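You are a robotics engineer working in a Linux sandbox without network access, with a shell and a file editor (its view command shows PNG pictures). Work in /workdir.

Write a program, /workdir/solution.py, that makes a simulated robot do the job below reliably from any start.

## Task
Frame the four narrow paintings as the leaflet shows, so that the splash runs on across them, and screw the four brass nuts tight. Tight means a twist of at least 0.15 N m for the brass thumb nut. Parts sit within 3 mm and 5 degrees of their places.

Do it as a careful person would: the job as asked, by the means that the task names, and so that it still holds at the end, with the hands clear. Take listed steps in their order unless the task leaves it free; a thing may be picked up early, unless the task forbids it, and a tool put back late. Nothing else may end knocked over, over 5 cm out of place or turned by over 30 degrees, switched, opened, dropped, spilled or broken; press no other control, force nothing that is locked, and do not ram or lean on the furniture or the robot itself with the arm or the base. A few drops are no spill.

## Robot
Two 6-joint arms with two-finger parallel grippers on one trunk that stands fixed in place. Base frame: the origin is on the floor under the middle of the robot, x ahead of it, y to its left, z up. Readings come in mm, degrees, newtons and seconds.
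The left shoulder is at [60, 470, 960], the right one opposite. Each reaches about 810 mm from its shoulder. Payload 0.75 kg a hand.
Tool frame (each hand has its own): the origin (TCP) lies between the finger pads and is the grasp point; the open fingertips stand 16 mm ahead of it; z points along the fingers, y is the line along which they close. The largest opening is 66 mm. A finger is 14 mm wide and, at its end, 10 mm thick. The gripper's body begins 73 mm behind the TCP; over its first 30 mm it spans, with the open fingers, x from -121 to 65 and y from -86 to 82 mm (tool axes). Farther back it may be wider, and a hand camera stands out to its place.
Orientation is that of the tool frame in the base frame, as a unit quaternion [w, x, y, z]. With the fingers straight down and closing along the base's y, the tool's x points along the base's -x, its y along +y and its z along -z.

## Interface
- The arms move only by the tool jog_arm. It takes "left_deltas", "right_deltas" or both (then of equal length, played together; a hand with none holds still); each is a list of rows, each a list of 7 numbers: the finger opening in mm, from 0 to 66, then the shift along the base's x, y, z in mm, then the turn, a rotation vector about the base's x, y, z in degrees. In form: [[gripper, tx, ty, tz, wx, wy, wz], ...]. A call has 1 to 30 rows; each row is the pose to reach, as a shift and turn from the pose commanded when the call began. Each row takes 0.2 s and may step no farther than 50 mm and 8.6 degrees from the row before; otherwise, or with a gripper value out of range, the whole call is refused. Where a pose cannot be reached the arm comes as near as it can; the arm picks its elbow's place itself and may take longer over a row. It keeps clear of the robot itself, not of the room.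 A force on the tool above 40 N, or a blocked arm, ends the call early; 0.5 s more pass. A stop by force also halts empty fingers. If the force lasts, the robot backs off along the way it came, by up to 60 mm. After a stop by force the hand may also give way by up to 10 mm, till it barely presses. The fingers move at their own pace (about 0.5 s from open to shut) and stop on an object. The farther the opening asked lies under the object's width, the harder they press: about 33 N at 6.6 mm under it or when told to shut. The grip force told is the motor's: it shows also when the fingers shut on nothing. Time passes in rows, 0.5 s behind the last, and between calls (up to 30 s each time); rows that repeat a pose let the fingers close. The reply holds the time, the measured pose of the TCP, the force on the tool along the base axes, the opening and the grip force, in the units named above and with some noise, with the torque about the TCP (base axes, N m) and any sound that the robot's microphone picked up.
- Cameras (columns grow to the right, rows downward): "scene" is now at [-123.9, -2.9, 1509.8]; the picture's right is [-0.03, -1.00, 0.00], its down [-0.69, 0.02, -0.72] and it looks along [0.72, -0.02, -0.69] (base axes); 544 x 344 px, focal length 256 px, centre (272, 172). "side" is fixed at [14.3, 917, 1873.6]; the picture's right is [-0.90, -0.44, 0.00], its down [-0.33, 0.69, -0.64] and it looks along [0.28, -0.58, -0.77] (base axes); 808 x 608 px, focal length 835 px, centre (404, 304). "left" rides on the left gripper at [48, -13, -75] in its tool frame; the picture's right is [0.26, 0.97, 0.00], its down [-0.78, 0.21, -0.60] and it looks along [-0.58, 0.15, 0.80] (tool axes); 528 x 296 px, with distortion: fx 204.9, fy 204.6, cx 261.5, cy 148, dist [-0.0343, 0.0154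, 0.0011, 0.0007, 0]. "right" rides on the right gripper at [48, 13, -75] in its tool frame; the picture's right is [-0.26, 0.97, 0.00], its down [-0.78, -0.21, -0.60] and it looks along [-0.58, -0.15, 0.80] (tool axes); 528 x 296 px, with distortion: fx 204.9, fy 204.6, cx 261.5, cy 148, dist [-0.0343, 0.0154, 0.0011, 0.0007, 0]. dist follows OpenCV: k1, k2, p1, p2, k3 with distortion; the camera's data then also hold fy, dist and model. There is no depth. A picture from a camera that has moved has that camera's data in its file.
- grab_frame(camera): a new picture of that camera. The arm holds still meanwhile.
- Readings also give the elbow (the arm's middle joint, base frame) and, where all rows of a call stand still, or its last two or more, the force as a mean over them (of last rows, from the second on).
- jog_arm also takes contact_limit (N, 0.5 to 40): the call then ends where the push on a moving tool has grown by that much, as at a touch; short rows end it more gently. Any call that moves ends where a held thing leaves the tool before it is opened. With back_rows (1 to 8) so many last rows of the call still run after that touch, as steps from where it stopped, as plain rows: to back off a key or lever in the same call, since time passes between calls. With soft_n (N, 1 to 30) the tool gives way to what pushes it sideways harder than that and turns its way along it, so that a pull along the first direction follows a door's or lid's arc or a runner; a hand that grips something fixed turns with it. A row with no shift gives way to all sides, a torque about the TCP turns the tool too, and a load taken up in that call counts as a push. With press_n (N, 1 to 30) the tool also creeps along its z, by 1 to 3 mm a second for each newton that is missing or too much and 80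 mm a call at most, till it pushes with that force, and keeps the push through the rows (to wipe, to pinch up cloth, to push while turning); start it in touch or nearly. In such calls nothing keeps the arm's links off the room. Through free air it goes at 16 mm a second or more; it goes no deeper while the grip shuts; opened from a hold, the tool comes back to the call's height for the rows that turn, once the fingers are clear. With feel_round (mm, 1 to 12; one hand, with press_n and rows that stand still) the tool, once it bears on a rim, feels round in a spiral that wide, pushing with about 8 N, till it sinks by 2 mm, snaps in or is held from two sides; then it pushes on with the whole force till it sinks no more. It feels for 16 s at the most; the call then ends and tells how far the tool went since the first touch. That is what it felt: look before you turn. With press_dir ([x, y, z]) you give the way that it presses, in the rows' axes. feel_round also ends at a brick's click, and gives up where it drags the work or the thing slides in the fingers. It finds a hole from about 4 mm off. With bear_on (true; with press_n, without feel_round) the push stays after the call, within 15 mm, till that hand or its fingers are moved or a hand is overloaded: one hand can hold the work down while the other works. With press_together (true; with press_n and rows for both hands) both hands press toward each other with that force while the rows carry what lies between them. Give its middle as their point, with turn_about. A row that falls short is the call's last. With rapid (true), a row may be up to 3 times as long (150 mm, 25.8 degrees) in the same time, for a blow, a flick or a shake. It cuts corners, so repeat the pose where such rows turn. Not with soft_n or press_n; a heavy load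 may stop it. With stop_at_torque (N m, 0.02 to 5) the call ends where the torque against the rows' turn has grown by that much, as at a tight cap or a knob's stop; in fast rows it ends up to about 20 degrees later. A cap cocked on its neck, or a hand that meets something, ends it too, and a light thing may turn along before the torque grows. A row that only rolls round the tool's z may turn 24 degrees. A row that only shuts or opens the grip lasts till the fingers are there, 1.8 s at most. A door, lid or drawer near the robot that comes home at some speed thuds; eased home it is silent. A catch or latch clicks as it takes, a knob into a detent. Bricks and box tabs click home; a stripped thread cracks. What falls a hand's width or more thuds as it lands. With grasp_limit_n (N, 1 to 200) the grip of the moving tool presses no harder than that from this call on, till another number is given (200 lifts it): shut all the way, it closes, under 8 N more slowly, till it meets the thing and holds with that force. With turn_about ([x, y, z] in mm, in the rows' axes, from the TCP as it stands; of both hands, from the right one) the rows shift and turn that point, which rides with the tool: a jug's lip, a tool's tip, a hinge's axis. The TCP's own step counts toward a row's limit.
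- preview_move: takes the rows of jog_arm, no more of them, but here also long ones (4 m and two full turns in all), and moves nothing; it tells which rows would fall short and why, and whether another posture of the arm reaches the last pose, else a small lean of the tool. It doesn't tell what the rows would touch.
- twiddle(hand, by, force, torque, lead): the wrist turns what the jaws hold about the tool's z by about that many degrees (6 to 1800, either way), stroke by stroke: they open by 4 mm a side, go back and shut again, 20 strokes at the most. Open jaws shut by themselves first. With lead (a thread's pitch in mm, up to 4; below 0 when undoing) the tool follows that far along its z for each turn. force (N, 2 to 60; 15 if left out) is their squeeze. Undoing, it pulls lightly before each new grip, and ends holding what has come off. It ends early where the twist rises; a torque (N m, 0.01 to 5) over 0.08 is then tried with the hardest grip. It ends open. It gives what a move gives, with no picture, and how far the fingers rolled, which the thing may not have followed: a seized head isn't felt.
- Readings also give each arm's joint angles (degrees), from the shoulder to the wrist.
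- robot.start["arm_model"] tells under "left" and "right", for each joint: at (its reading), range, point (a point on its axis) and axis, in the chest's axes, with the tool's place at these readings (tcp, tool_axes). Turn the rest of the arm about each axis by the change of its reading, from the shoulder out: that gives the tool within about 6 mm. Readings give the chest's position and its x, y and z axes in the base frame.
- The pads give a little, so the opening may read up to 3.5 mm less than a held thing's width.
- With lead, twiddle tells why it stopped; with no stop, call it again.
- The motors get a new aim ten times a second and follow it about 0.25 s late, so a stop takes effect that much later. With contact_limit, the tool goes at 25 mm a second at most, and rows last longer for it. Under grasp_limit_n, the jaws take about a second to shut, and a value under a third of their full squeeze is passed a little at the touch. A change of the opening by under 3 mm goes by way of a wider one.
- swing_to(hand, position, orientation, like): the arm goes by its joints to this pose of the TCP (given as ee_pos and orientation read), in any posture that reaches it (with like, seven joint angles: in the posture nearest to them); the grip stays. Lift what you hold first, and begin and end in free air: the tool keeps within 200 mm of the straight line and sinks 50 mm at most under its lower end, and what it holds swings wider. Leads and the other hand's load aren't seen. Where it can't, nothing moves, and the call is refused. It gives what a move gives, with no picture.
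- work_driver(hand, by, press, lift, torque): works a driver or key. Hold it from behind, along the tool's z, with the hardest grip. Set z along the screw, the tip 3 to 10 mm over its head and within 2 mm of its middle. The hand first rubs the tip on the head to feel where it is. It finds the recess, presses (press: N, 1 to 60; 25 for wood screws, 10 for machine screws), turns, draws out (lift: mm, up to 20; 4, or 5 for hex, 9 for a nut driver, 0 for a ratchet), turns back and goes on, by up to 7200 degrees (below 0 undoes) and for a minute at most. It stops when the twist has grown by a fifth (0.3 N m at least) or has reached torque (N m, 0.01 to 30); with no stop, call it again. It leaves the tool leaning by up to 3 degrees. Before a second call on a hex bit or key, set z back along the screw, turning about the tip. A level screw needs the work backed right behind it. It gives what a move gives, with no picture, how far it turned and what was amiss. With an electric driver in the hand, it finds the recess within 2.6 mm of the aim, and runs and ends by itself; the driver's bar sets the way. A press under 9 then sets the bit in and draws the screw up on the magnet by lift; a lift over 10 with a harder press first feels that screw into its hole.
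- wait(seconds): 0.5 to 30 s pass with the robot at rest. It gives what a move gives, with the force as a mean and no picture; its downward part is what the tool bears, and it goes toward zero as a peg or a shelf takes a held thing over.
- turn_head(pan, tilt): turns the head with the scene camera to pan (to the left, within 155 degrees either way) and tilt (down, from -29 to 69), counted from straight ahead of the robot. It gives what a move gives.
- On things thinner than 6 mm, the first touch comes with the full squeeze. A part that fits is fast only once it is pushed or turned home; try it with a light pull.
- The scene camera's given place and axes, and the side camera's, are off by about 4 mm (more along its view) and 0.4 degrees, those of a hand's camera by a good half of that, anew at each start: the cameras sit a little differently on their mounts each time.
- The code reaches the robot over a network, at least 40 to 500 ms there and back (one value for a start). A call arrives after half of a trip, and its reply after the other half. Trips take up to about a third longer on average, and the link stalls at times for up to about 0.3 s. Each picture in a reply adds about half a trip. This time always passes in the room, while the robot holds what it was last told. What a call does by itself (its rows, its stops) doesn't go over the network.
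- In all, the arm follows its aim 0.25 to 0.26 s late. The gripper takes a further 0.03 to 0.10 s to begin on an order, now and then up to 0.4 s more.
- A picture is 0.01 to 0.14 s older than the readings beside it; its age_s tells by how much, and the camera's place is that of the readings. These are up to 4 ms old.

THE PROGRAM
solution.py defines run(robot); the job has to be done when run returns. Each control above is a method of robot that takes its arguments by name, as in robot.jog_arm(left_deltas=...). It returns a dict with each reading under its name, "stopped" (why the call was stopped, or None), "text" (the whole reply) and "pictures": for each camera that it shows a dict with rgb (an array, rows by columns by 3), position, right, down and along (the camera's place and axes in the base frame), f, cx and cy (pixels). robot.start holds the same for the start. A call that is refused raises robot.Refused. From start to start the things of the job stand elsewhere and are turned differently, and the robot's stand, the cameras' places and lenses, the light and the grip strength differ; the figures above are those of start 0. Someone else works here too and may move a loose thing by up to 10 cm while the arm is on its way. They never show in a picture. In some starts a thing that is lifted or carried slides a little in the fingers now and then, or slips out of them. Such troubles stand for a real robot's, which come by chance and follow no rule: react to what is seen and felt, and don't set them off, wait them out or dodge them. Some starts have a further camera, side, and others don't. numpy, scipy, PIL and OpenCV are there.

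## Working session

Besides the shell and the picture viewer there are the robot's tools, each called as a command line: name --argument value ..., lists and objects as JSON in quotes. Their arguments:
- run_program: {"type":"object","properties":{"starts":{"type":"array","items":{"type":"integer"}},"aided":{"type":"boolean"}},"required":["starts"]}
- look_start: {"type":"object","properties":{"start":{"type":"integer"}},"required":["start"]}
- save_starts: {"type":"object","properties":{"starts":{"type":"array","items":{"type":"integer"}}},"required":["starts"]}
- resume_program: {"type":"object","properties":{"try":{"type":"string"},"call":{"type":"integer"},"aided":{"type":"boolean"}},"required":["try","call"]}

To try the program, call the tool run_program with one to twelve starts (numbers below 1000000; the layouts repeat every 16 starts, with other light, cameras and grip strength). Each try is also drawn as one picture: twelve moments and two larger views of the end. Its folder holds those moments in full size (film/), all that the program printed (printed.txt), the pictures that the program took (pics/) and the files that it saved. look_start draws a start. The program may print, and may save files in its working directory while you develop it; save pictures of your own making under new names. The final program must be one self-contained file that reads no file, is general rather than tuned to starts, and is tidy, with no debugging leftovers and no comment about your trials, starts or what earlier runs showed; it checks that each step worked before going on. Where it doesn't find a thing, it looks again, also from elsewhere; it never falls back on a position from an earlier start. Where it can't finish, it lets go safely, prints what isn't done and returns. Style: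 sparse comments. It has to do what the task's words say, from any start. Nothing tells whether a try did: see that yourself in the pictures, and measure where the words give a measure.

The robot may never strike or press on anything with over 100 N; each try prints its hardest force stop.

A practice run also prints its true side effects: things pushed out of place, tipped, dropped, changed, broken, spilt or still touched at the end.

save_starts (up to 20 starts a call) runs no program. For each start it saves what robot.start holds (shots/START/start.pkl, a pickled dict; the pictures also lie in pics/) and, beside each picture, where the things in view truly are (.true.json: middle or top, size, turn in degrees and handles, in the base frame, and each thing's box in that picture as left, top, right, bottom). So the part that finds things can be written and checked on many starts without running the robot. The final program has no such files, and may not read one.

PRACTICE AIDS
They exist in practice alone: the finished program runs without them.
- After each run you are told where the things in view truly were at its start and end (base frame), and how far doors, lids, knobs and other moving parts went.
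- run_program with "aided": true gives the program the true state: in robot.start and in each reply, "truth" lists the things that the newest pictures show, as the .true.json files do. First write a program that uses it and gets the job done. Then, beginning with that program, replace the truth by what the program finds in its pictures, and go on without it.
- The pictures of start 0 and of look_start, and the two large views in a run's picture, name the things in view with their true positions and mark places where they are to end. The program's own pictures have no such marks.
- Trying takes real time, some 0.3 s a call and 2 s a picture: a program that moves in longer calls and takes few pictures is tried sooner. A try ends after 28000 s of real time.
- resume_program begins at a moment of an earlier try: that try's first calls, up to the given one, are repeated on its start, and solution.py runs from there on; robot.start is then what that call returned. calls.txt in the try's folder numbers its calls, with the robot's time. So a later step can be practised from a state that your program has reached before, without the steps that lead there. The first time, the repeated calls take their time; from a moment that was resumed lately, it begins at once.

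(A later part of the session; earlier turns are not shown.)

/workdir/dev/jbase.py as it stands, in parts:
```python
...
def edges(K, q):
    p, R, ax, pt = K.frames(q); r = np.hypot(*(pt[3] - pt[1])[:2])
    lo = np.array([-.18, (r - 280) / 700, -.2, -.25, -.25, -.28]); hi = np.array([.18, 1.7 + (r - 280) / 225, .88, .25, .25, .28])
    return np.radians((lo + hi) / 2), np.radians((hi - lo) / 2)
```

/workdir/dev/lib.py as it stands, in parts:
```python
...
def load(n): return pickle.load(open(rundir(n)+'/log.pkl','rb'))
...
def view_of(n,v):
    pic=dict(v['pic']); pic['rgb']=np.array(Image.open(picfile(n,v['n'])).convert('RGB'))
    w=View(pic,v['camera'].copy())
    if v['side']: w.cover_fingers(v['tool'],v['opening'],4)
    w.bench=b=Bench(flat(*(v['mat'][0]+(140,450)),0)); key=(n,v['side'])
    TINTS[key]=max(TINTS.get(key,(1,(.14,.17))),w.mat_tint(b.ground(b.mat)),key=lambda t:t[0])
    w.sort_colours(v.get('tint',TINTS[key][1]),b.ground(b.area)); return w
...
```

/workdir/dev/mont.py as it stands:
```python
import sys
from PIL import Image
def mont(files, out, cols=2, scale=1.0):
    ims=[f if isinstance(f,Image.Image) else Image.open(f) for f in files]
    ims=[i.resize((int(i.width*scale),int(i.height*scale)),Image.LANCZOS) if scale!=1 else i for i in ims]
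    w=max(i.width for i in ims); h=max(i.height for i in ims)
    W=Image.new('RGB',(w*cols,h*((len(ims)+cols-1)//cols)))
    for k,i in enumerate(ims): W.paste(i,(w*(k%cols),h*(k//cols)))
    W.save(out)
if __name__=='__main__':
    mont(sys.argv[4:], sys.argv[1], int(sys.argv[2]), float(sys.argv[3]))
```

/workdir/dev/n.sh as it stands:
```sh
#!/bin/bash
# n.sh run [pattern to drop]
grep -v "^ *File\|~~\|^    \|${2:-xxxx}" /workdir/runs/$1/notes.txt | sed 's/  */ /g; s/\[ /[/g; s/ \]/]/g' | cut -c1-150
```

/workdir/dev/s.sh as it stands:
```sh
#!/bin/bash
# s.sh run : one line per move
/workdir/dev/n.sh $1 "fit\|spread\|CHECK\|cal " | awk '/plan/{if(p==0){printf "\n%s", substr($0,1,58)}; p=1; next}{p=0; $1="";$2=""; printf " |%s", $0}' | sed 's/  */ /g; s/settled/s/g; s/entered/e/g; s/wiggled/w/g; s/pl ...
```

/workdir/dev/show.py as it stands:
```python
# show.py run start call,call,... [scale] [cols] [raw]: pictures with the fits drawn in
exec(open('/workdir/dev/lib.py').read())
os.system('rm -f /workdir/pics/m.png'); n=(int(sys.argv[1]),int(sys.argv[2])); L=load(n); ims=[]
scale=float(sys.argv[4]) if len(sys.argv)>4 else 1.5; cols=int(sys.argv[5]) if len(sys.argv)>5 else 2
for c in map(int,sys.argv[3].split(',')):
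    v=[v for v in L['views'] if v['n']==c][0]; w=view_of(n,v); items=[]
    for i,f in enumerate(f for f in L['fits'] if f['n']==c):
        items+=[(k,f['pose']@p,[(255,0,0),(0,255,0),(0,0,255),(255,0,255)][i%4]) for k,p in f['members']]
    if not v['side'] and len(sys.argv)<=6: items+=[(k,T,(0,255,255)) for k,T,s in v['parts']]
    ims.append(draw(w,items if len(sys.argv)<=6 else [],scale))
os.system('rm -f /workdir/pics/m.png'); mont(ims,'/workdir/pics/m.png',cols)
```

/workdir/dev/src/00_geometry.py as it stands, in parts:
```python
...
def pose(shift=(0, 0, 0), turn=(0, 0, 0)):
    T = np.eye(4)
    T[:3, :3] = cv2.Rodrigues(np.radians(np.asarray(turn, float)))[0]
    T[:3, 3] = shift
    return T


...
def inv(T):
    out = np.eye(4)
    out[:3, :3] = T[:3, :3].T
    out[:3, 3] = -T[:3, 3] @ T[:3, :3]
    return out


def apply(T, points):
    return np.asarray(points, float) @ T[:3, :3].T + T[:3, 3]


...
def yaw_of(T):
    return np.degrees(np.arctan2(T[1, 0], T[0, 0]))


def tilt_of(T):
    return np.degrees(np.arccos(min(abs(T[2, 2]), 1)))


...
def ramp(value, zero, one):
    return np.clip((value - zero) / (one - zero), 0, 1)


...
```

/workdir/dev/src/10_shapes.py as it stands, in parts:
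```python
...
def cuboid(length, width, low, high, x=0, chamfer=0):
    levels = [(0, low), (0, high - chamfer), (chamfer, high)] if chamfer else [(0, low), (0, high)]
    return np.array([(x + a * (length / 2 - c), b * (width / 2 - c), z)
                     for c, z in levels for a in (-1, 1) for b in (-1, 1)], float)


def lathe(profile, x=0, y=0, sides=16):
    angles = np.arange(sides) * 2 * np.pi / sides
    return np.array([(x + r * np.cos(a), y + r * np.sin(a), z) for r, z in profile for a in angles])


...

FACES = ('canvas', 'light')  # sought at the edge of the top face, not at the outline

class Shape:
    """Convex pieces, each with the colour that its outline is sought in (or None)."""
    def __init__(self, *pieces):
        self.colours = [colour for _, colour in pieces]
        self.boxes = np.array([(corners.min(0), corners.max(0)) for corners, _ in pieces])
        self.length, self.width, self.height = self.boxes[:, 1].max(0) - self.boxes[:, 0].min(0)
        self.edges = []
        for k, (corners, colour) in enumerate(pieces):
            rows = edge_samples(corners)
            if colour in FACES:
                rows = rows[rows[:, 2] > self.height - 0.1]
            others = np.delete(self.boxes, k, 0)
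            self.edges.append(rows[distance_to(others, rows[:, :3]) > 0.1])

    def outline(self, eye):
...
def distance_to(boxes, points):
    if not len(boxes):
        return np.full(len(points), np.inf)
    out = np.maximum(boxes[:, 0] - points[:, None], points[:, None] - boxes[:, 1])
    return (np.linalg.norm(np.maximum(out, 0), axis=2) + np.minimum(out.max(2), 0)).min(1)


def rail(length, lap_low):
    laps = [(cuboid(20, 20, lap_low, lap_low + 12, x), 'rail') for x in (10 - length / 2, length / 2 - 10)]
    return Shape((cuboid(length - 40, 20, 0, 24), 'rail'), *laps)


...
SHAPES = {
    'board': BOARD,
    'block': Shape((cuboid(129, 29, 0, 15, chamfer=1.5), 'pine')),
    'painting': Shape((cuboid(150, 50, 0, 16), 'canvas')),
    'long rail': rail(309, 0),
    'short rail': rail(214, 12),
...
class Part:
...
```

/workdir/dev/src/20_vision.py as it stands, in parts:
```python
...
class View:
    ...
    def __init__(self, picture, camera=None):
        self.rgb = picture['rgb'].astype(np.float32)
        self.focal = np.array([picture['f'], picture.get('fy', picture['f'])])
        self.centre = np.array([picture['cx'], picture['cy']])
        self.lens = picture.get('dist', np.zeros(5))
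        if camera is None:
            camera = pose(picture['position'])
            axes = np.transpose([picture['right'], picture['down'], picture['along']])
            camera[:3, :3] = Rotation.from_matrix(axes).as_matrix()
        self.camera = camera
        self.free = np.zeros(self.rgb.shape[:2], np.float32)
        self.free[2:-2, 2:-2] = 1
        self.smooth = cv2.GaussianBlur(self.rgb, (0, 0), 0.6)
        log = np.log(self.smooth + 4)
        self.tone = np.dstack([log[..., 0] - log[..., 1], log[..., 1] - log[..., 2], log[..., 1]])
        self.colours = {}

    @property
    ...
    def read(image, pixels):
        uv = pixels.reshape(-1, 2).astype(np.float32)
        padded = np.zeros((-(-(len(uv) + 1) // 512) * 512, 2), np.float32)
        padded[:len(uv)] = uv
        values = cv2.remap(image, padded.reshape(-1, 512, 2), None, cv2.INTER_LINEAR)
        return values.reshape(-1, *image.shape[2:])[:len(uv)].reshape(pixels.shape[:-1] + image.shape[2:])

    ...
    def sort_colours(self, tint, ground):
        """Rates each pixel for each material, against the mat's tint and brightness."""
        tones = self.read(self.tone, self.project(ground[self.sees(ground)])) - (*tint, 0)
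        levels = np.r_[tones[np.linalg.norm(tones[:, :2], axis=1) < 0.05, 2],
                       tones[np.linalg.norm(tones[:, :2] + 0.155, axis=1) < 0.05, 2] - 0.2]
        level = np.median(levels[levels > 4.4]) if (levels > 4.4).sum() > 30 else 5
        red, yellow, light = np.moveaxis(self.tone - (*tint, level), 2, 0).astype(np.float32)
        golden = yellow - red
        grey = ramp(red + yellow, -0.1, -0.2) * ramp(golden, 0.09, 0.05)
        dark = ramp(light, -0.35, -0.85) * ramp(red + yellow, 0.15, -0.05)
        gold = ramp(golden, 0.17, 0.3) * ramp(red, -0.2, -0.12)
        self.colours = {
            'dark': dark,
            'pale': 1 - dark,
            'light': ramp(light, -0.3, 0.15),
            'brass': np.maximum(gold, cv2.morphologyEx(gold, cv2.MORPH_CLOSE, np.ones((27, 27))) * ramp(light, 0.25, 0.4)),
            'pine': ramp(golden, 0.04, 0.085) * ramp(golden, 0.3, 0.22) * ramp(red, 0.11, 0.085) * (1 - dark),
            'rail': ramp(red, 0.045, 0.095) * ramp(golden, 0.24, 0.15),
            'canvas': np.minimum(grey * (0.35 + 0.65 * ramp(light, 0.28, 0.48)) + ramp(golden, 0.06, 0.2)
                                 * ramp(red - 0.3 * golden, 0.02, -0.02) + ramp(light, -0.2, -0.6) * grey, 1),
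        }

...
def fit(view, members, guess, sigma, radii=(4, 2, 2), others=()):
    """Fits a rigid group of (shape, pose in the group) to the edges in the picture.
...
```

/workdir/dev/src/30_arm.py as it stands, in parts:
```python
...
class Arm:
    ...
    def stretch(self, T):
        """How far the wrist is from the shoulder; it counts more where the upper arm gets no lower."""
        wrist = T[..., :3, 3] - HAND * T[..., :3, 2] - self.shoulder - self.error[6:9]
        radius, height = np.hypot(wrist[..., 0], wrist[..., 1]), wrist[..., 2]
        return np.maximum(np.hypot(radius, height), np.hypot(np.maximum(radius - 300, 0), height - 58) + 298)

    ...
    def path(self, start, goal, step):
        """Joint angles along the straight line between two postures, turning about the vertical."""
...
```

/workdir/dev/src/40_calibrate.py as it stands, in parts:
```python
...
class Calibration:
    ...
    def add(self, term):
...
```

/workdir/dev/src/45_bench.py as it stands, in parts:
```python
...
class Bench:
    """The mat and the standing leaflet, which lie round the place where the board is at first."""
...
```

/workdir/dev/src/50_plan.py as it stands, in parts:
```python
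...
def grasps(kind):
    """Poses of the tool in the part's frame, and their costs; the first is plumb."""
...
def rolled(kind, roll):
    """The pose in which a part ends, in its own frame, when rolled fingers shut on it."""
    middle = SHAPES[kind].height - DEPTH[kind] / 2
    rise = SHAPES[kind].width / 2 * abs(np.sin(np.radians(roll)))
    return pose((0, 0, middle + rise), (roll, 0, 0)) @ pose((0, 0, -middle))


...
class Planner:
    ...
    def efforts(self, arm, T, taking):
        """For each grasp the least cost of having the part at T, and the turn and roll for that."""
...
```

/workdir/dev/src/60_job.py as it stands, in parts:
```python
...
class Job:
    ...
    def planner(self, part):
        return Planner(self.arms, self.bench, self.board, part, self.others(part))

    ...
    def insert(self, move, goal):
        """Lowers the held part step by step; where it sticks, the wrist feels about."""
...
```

View /workdir/pics/m.png

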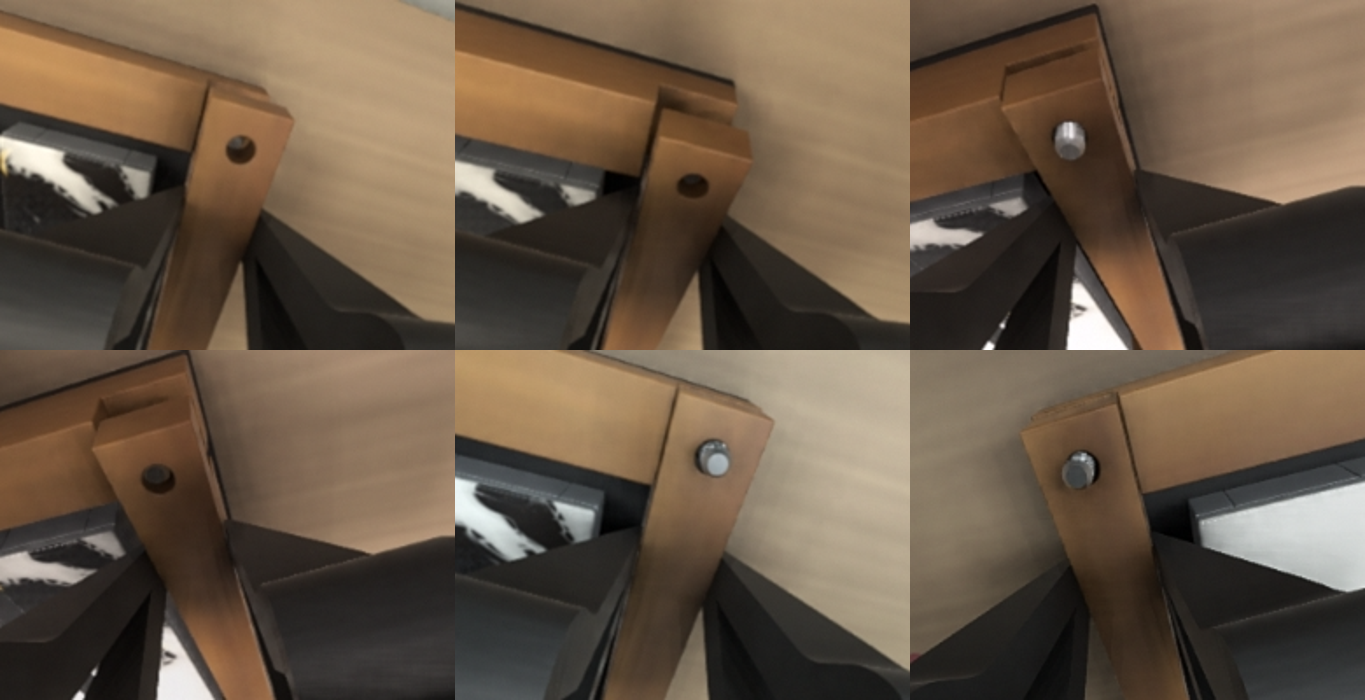

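```bash
cd /workdir && dev/n.sh 017_start1 | grep "^\[3\(18\|20\) "; dev/n.sh 017_start3 | grep "^\[3\(20\|22\) "; python dev/show.py 17 1 320 1.6 1 && cp pics/m.png pics/a.png && python dev/show.py 17 3 320 1.6 1 && python -c "
import sys; sys.path.insert(0,'dev')
from mont import mont; from PIL import Image
mont([Image.open('pics/a.png'),Image.open('pics/m.png').copy()],'pics/m2.png',2)"
```

```text
[318 490] fit short rail m 0.78 e 0.48 n 332 d [-4.5 -0. 0.5 0.4 -1.2 -0.1] sd [0.1 0.2 0.8 0.7 0.3 0.1]
[318 490] fit short rail m 0.79 e 0.48 n 332 d [2.5 -0. 0.5 0.4 -1.3 -0.1] sd [0.1 0.2 0.8 0.7 0.3 0.1]
[318 490] fit short rail m 0.99 e 1.00 n 301 d [-1.6 -0. 0.6 0.6 -0.1 0.2] sd [0.2 0.1 0.7 0.7 0.3 0.1]
[318 490] fit board m 0.98 e 0.99 n 632 d [-0. 0.1 0.8 0.1 -0.1 0.2] sd [0.1 0.2 0.2 0.2 0.1 0.1]
[320 493] fit short rail m 0.90 e 0.51 n 307 d [-3.1 0.1 0. 0.3 -0.2 -0.1] sd [0.2 0.2 0.9 0.7 0.3 0.1]
[320 493] fit short rail m 0.90 e 0.51 n 306 d [3.8 0. 0.1 0.3 -0.2 -0.1] sd [0.2 0.2 0.9 0.7 0.3 0.1]
[320 493] fit short rail m 0.96 e 0.84 n 306 d [-4.7 0.1 0. -0. 0.4 0.] sd [0.3 0.2 0.8 0.7 0.3 0.1]
[320 493] fit board m 0.80 e 0.77 n 760 d [-0.7 0.3 1. 0.1 -0. -0.2] sd [0.2 0.2 0.2 0.2 0.1 0.1]
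[320 530] fit short rail m 0.91 e 0.84 n 240 d [-0.6 -0.1 0.5 -0.9 0. 0.1] sd [0.3 0.2 0.5 0.6 0.3 0.1]
[320 530] fit board m 0.78 e 0.58 n 1056 d [0.9 0.6 1. 0.4 0.3 0.7] sd [0.2 0.2 0.2 0.1 0.1 0.1]
[320 530] fit board m 1.00 e 1.00 n 1072 d [2.2 -0.1 0.6 -0.2 -0.3 2.4] sd [0.1 0.2 0.2 0.1 0.1 0.1]
[322 532] fit short rail m 0.88 e 0.67 n 228 d [-0.2 0. -0. -0.1 -0. -0.3] sd [0.3 0.2 0.5 0.7 0.2 0.1]
[322 532] fit short rail m 0.74 e 0.46 n 264 d [-0.9 0. 0. -0. -0.7 -0.1] sd [0.3 0.2 0.6 0.6 0.2 0.1]
[322 532] fit short rail m 0.79 e 0.83 n 208 d [-1.2 -0.1 -0.1 -0.1 0.4 -0.5] sd [0.4 0.2 0.6 0.8 0.2 0.1]
[322 532] fit short rail m 0.89 e 0.73 n 241 d [0. -0.1 4.6 0.2 -0.1 -0.3] sd [0.3 0.2 0.6 0.6 0.2 0.1]
[322 532] fit short rail m 0.88 e 0.67 n 228 d [-0.2 0. 0. -0.1 -4. -0.3] sd [0.3 0.2 0.5 0.7 0.2 0.1]
[322 532] fit short rail m 0.82 e 0.77 n 242 d [0.2 0.1 0.2 0.1 2.2 0.4] sd [0.3 0.2 0.6 0.6 0.6 0.3]
[322 532] fit board m 0.99 e 0.99 n 938 d [-0.3 -0.3 0.7 -0.2 -0.3 -0.1] sd [0.1 0.1 0.1 0.1 0.1 0.1]
```

View /workdir/pics/m2.png

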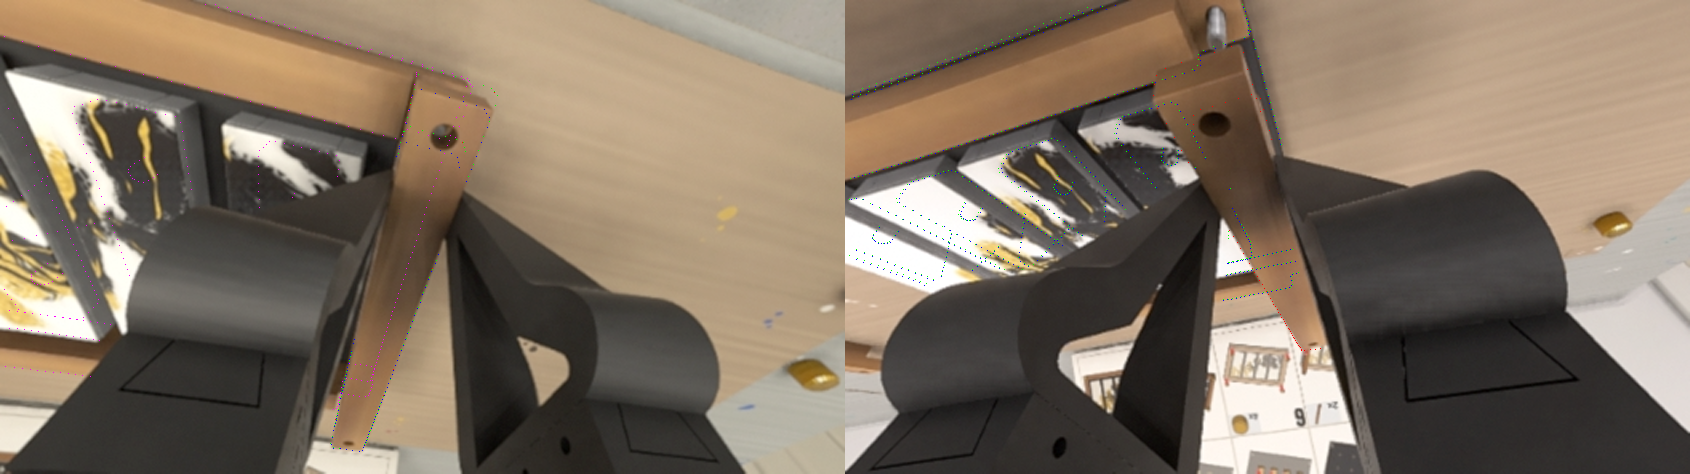

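```bash
cd /workdir && dev/s.sh 017_start15 200 | tail -5; cat > dev/t_ck.py <<'E'
exec(open('/workdir/dev/lib.py').read())
class R: start=pickle.load(open('/workdir/shots/0/start.pkl','rb'))
def job_of(run,n):
    job=Job(R); state=pickle.load(open('/workdir/runs/%s/ck_%s.pkl'%(run,n),'rb'))
    for a,d in zip(job.arms,state.pop('arms')): a.__dict__.update(d)
    job.parts=[Part(**d) for d in state.pop('parts')]; job.__dict__.update(state); job.bench=Bench(job.bench); return job
def desc(m):
    G=m.grasp; tip=apply(G,[(3.6,0,15.7)])[0]
    return '%s%s p%d o%d r%d c%.0f'%(m.arm.side[0].upper(),'' if m.final else '>(%d,%d,%d,%d)'%(*m.goal[:3,3],yaw_of(m.goal)),round(tilt_of(G)),abs(tip[0]),m.roll,m.cost)
E
python - <<'P'
exec(open('dev/t_ck.py').read())
job=job_of('017_start15',7); p=[p for p in job.parts if p.kind=='painting' and p.state=='loose'][0]; print(p.pose[:3,3],yaw_of(p.pose),job.board[:3,3],job.arms[0].error[6:9])
pl=job.planner(p); arm=job.arms[0]; tools,c=grasps('painting')
for roll in (-10,-8,8,10):
    st=arm.stretch(p.pose@rolled('painting',roll)@tools); print(roll,st.min().round(1),st.argmin())
print(pl.efforts(arm,p.pose,True)[0])
P
```

```text
[111 167] block right p0 o27 r0 c1 at [385 -211 746 | s [0.4 0.4 16.8 0.2 0 0.1] | d [-0.8 -1 3.3 -0.4 -0.1 -0.1] h3.4 | d [1.2 0.7 1.1 0.3 0 -0.1] h1.1 | put [-0.2 0.1 1.5 -0.1 0.7 -0.1]
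[132 197] painting left p10 o37 r0 c2 at [408 326 7 | s [-0.1 0.7 15.5 0.1 0.1 0] | d [0 -0.1 3.3 0 -0.6 -0.2] h4.0 | d [0 -1.3 -0.3 -0.2 -0.6 -0.1] h0.4 | put [1.6 -1 2.3 0.3 -4.9 0.2]
[154 232] painting left p10 o37 r0 c2 at [534 316 7 | s [-0.3 0.7 14.4 -0.1 0.1 0] | d [2.1 -1.3 10.1 -0.2 0.4 -0.1] h10.6 | w [-2.5 1.6 1.7 0.6 1.9 -0.2] h3.9 | d [-0.7 0.6 -0.4 0.3 0.4 -0.2] h0.0 | 
[178 271] painting left p0 o37 r0 c1 at [324 324 74 | s [0.2 -0.8 14.8 0.2 0.3 0] | d [0 0.2 5 -0.1 -0.1 -0.1] h5.1 | d [0.7 -0.6 -0.3 0 -0.1 0] h-0.2 | put [2.5 -0.3 1.9 -0.1 -5.8 0.1] | Traceback (m

[692.51 367.2  740.  ] 95.47619047619047 [404.73  44.06 746.  ] [-1.32 -1.02  0.33]
-10 594.0 26
-8 600.7 26
8 654.3 27
10 660.7 27
[inf inf inf inf inf inf inf inf inf inf inf inf inf inf inf inf inf inf inf inf inf inf inf inf inf inf inf inf inf inf inf inf inf inf inf inf inf inf inf inf inf inf inf inf inf inf inf inf]
```

```bash
cd /workdir && cp -r dev/src dev/src_017 && python - <<'P'
def edit(file,*pairs):
    s=open(file).read()
    for a,b in pairs:
        assert a in s,(file,a)
        s=s.replace(a,b)
    open(file,'w').write(s)
def between(file,a,b,new):
    s=open(file).read(); i=s.index(a); j=s.index(b,i) if b else len(s)
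    open(file,'w').write(s[:i]+new+s[j:])

edit('dev/src/10_shapes.py',
("FACES = ('canvas', 'light')","FACES = ('canvas', 'light', 'bore')"),
("""            if colour in FACES:
                rows = rows[rows[:, 2] > self.height - 0.1]
            others = np.delete(self.boxes, k, 0)
            self.edges.append(rows[distance_to(others, rows[:, :3]) > 0.1])
""","""            if colour in FACES:
                self.edges.append(rows[rows[:, 2] > corners[:, 2].max() - 0.1] * np.r_[np.ones(12), 1 + 2 * (colour == 'bore')])
            else:
                self.edges.append(rows[distance_to(np.delete(self.boxes, k, 0), rows[:, :3]) > 0.1])
"""),
("""    laps = [(cuboid(20, 20, lap_low, lap_low + 12, x), 'rail') for x in (10 - length / 2, length / 2 - 10)]
    return Shape((cuboid(length - 40, 20, 0, 24), 'rail'), *laps)
""","""    ends = (10 - length / 2, length / 2 - 10)
    return Shape((cuboid(length - 40, 20, 0, 24), 'rail'),
                 *[(cuboid(20, 20, lap_low, lap_low + 12, x), 'rail') for x in ends],
                 *[(lathe([(3.5, lap_low + 11), (3.5, lap_low + 12)], x, sides=20), 'bore') for x in ends])
"""))
edit('dev/src/20_vision.py',
("""        self.colours = {
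            'dark': dark,""","""        rail = ramp(red, 0.045, 0.095) * ramp(golden, 0.24, 0.15)
        self.colours = {
            'dark': dark,"""),
("""            'rail': ramp(red, 0.045, 0.095) * ramp(golden, 0.24, 0.15),
""","""            'rail': rail,
            'bore': 1 - rail * ramp(light, -1.1, -0.6),
"""))
P
cat > dev/t_held.py <<'E'
exec(open('/workdir/dev/lib.py').read())
for s in map(int,sys.argv[2:]):
    n=(int(sys.argv[1]),s); L=load(n); V={v['n']:v for v in L['views']}; seen=set(); out=[]; last=None
    for f in L['fits']:
        v=V[f['n']]; held=[p for p in v['parts'] if p[2]=='held']
        if not held or 'rail' not in held[0][0] or f['members'][0][0]!=held[0][0] or f['n'] in seen or v['opening']>21: continue
        seen.add(f['n']); k=held[0][0]; w=view_of(n,v); r=[]
        for x in (0,-3,3):
            g=fit(w,[(SHAPES[k],f['members'][0][1])],f['guess']@pose((x,0,0)),f['sigma'],f['radii']); h=SHAPES[k].length/2-10
            E=apply(inv(v['tool'])@g.pose@f['members'][0][1],[(-h,0,0),(h,0,0)]); r.append('%.2f/%.2f %s'%(g.match,g.ends,np.r_[E[0],E[1,1:]].round(1) if not x else E[0,0].round(1)))
        print(s,f['n'],k[:2],' | '.join(r))
E
python dev/t_held.py 17 1 3 | sed 's/  */ /g; s/\[ /[/g; s/ \]/]/g' | grep " sh \|1 2[56]"
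```

```text
1 251 lo 0.99/1.00 [35.5 0.2 15.5 -0.7 113.] | 0.99/1.00 35.6 | 0.99/1.00 35.5
1 253 lo 0.96/1.00 [35.5 -0. 15.8 -1.8 113.5] | 0.96/0.99 35.5 | 0.98/1.00 35.5
1 260 lo 0.88/0.98 [35.6 0.1 15.3 -1.9 115.1] | 0.88/0.98 35.6 | 0.88/0.98 35.6
1 262 lo 0.86/0.88 [35.6 0.1 15. -3.1 117.9] | 0.86/0.87 35.6 | 0.86/0.88 35.6
1 264 lo 0.87/0.76 [35.6 -0.2 14.9 -2.5 118.4] | 0.86/0.76 35.6 | 0.85/0.75 35.6
1 302 sh 0.98/0.95 [31.8 -0.1 27. 0.5 27.5] | 0.74/0.22 34.8 | 0.98/0.95 31.7
1 318 sh 0.63/0.35 [35.3 0.1 27.4 -0.5 22.9] | 0.61/0.26 36.2 | 0.97/0.97 26.6
1 320 sh 0.97/0.86 [26.9 0.2 27. 0.5 26.2] | 0.97/0.86 26.9 | 0.97/0.86 26.8
1 323 sh 0.95/0.79 [27. 0.2 26.8 0.1 27.7] | 0.95/0.79 27.1 | 0.96/0.84 26.9
1 326 sh 0.97/0.90 [26.9 0.3 27.1 -0.5 28.4] | 0.97/0.90 26.9 | 0.98/0.91 26.8
1 328 sh 0.87/0.82 [26.6 0.5 24.8 -3.8 30.1] | 0.83/0.89 27.2 | 0.87/0.77 26.2
1 331 sh 0.91/0.85 [28.4 0.3 21.8 -0.2 50.3] | 0.65/0.59 34.9 | 0.90/0.82 27.4
1 334 sh 0.88/0.78 [26.3 0.7 21.1 -4.5 41.3] | 0.88/0.79 26.4 | 0.64/0.38 21.5
1 337 sh 0.96/0.97 [27.4 0.3 16.9 0.7 61.2] | 0.97/0.98 27.4 | 0.96/0.97 27.4
3 320 sh 0.94/0.88 [35. -0.4 19.1 -0. 84.4] | 0.94/0.88 35.0 | 0.94/0.86 34.9
3 322 sh 0.92/0.85 [35.1 -0.3 19.1 -0.9 84.4] | 0.92/0.86 35.1 | 0.92/0.86 35.0
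3 326 sh 0.87/0.71 [35.5 0.8 18.1 -0.5 84.4] | 0.85/0.65 35.5 | 0.88/0.76 35.4
3 328 sh 0.80/0.70 [35.3 1.3 17.2 -0.4 84.1] | 0.84/0.76 37.0 | 0.77/0.57 35.5
3 331 sh 0.63/0.63 [35.9 2. 13.1 -5.5 90.] | 0.62/0.58 40.7 | 0.66/0.64 36.1
3 334 sh 0.65/0.58 [36.2 2.4 12.2 -4. 80.] | 0.54/0.50 40.3 | 0.53/0.25 33.3
3 337 sh 0.87/0.66 [35.6 1.9 17.9 -0.4 73.1] | 0.88/0.68 35.7 | 0.56/0.09 32.2
```

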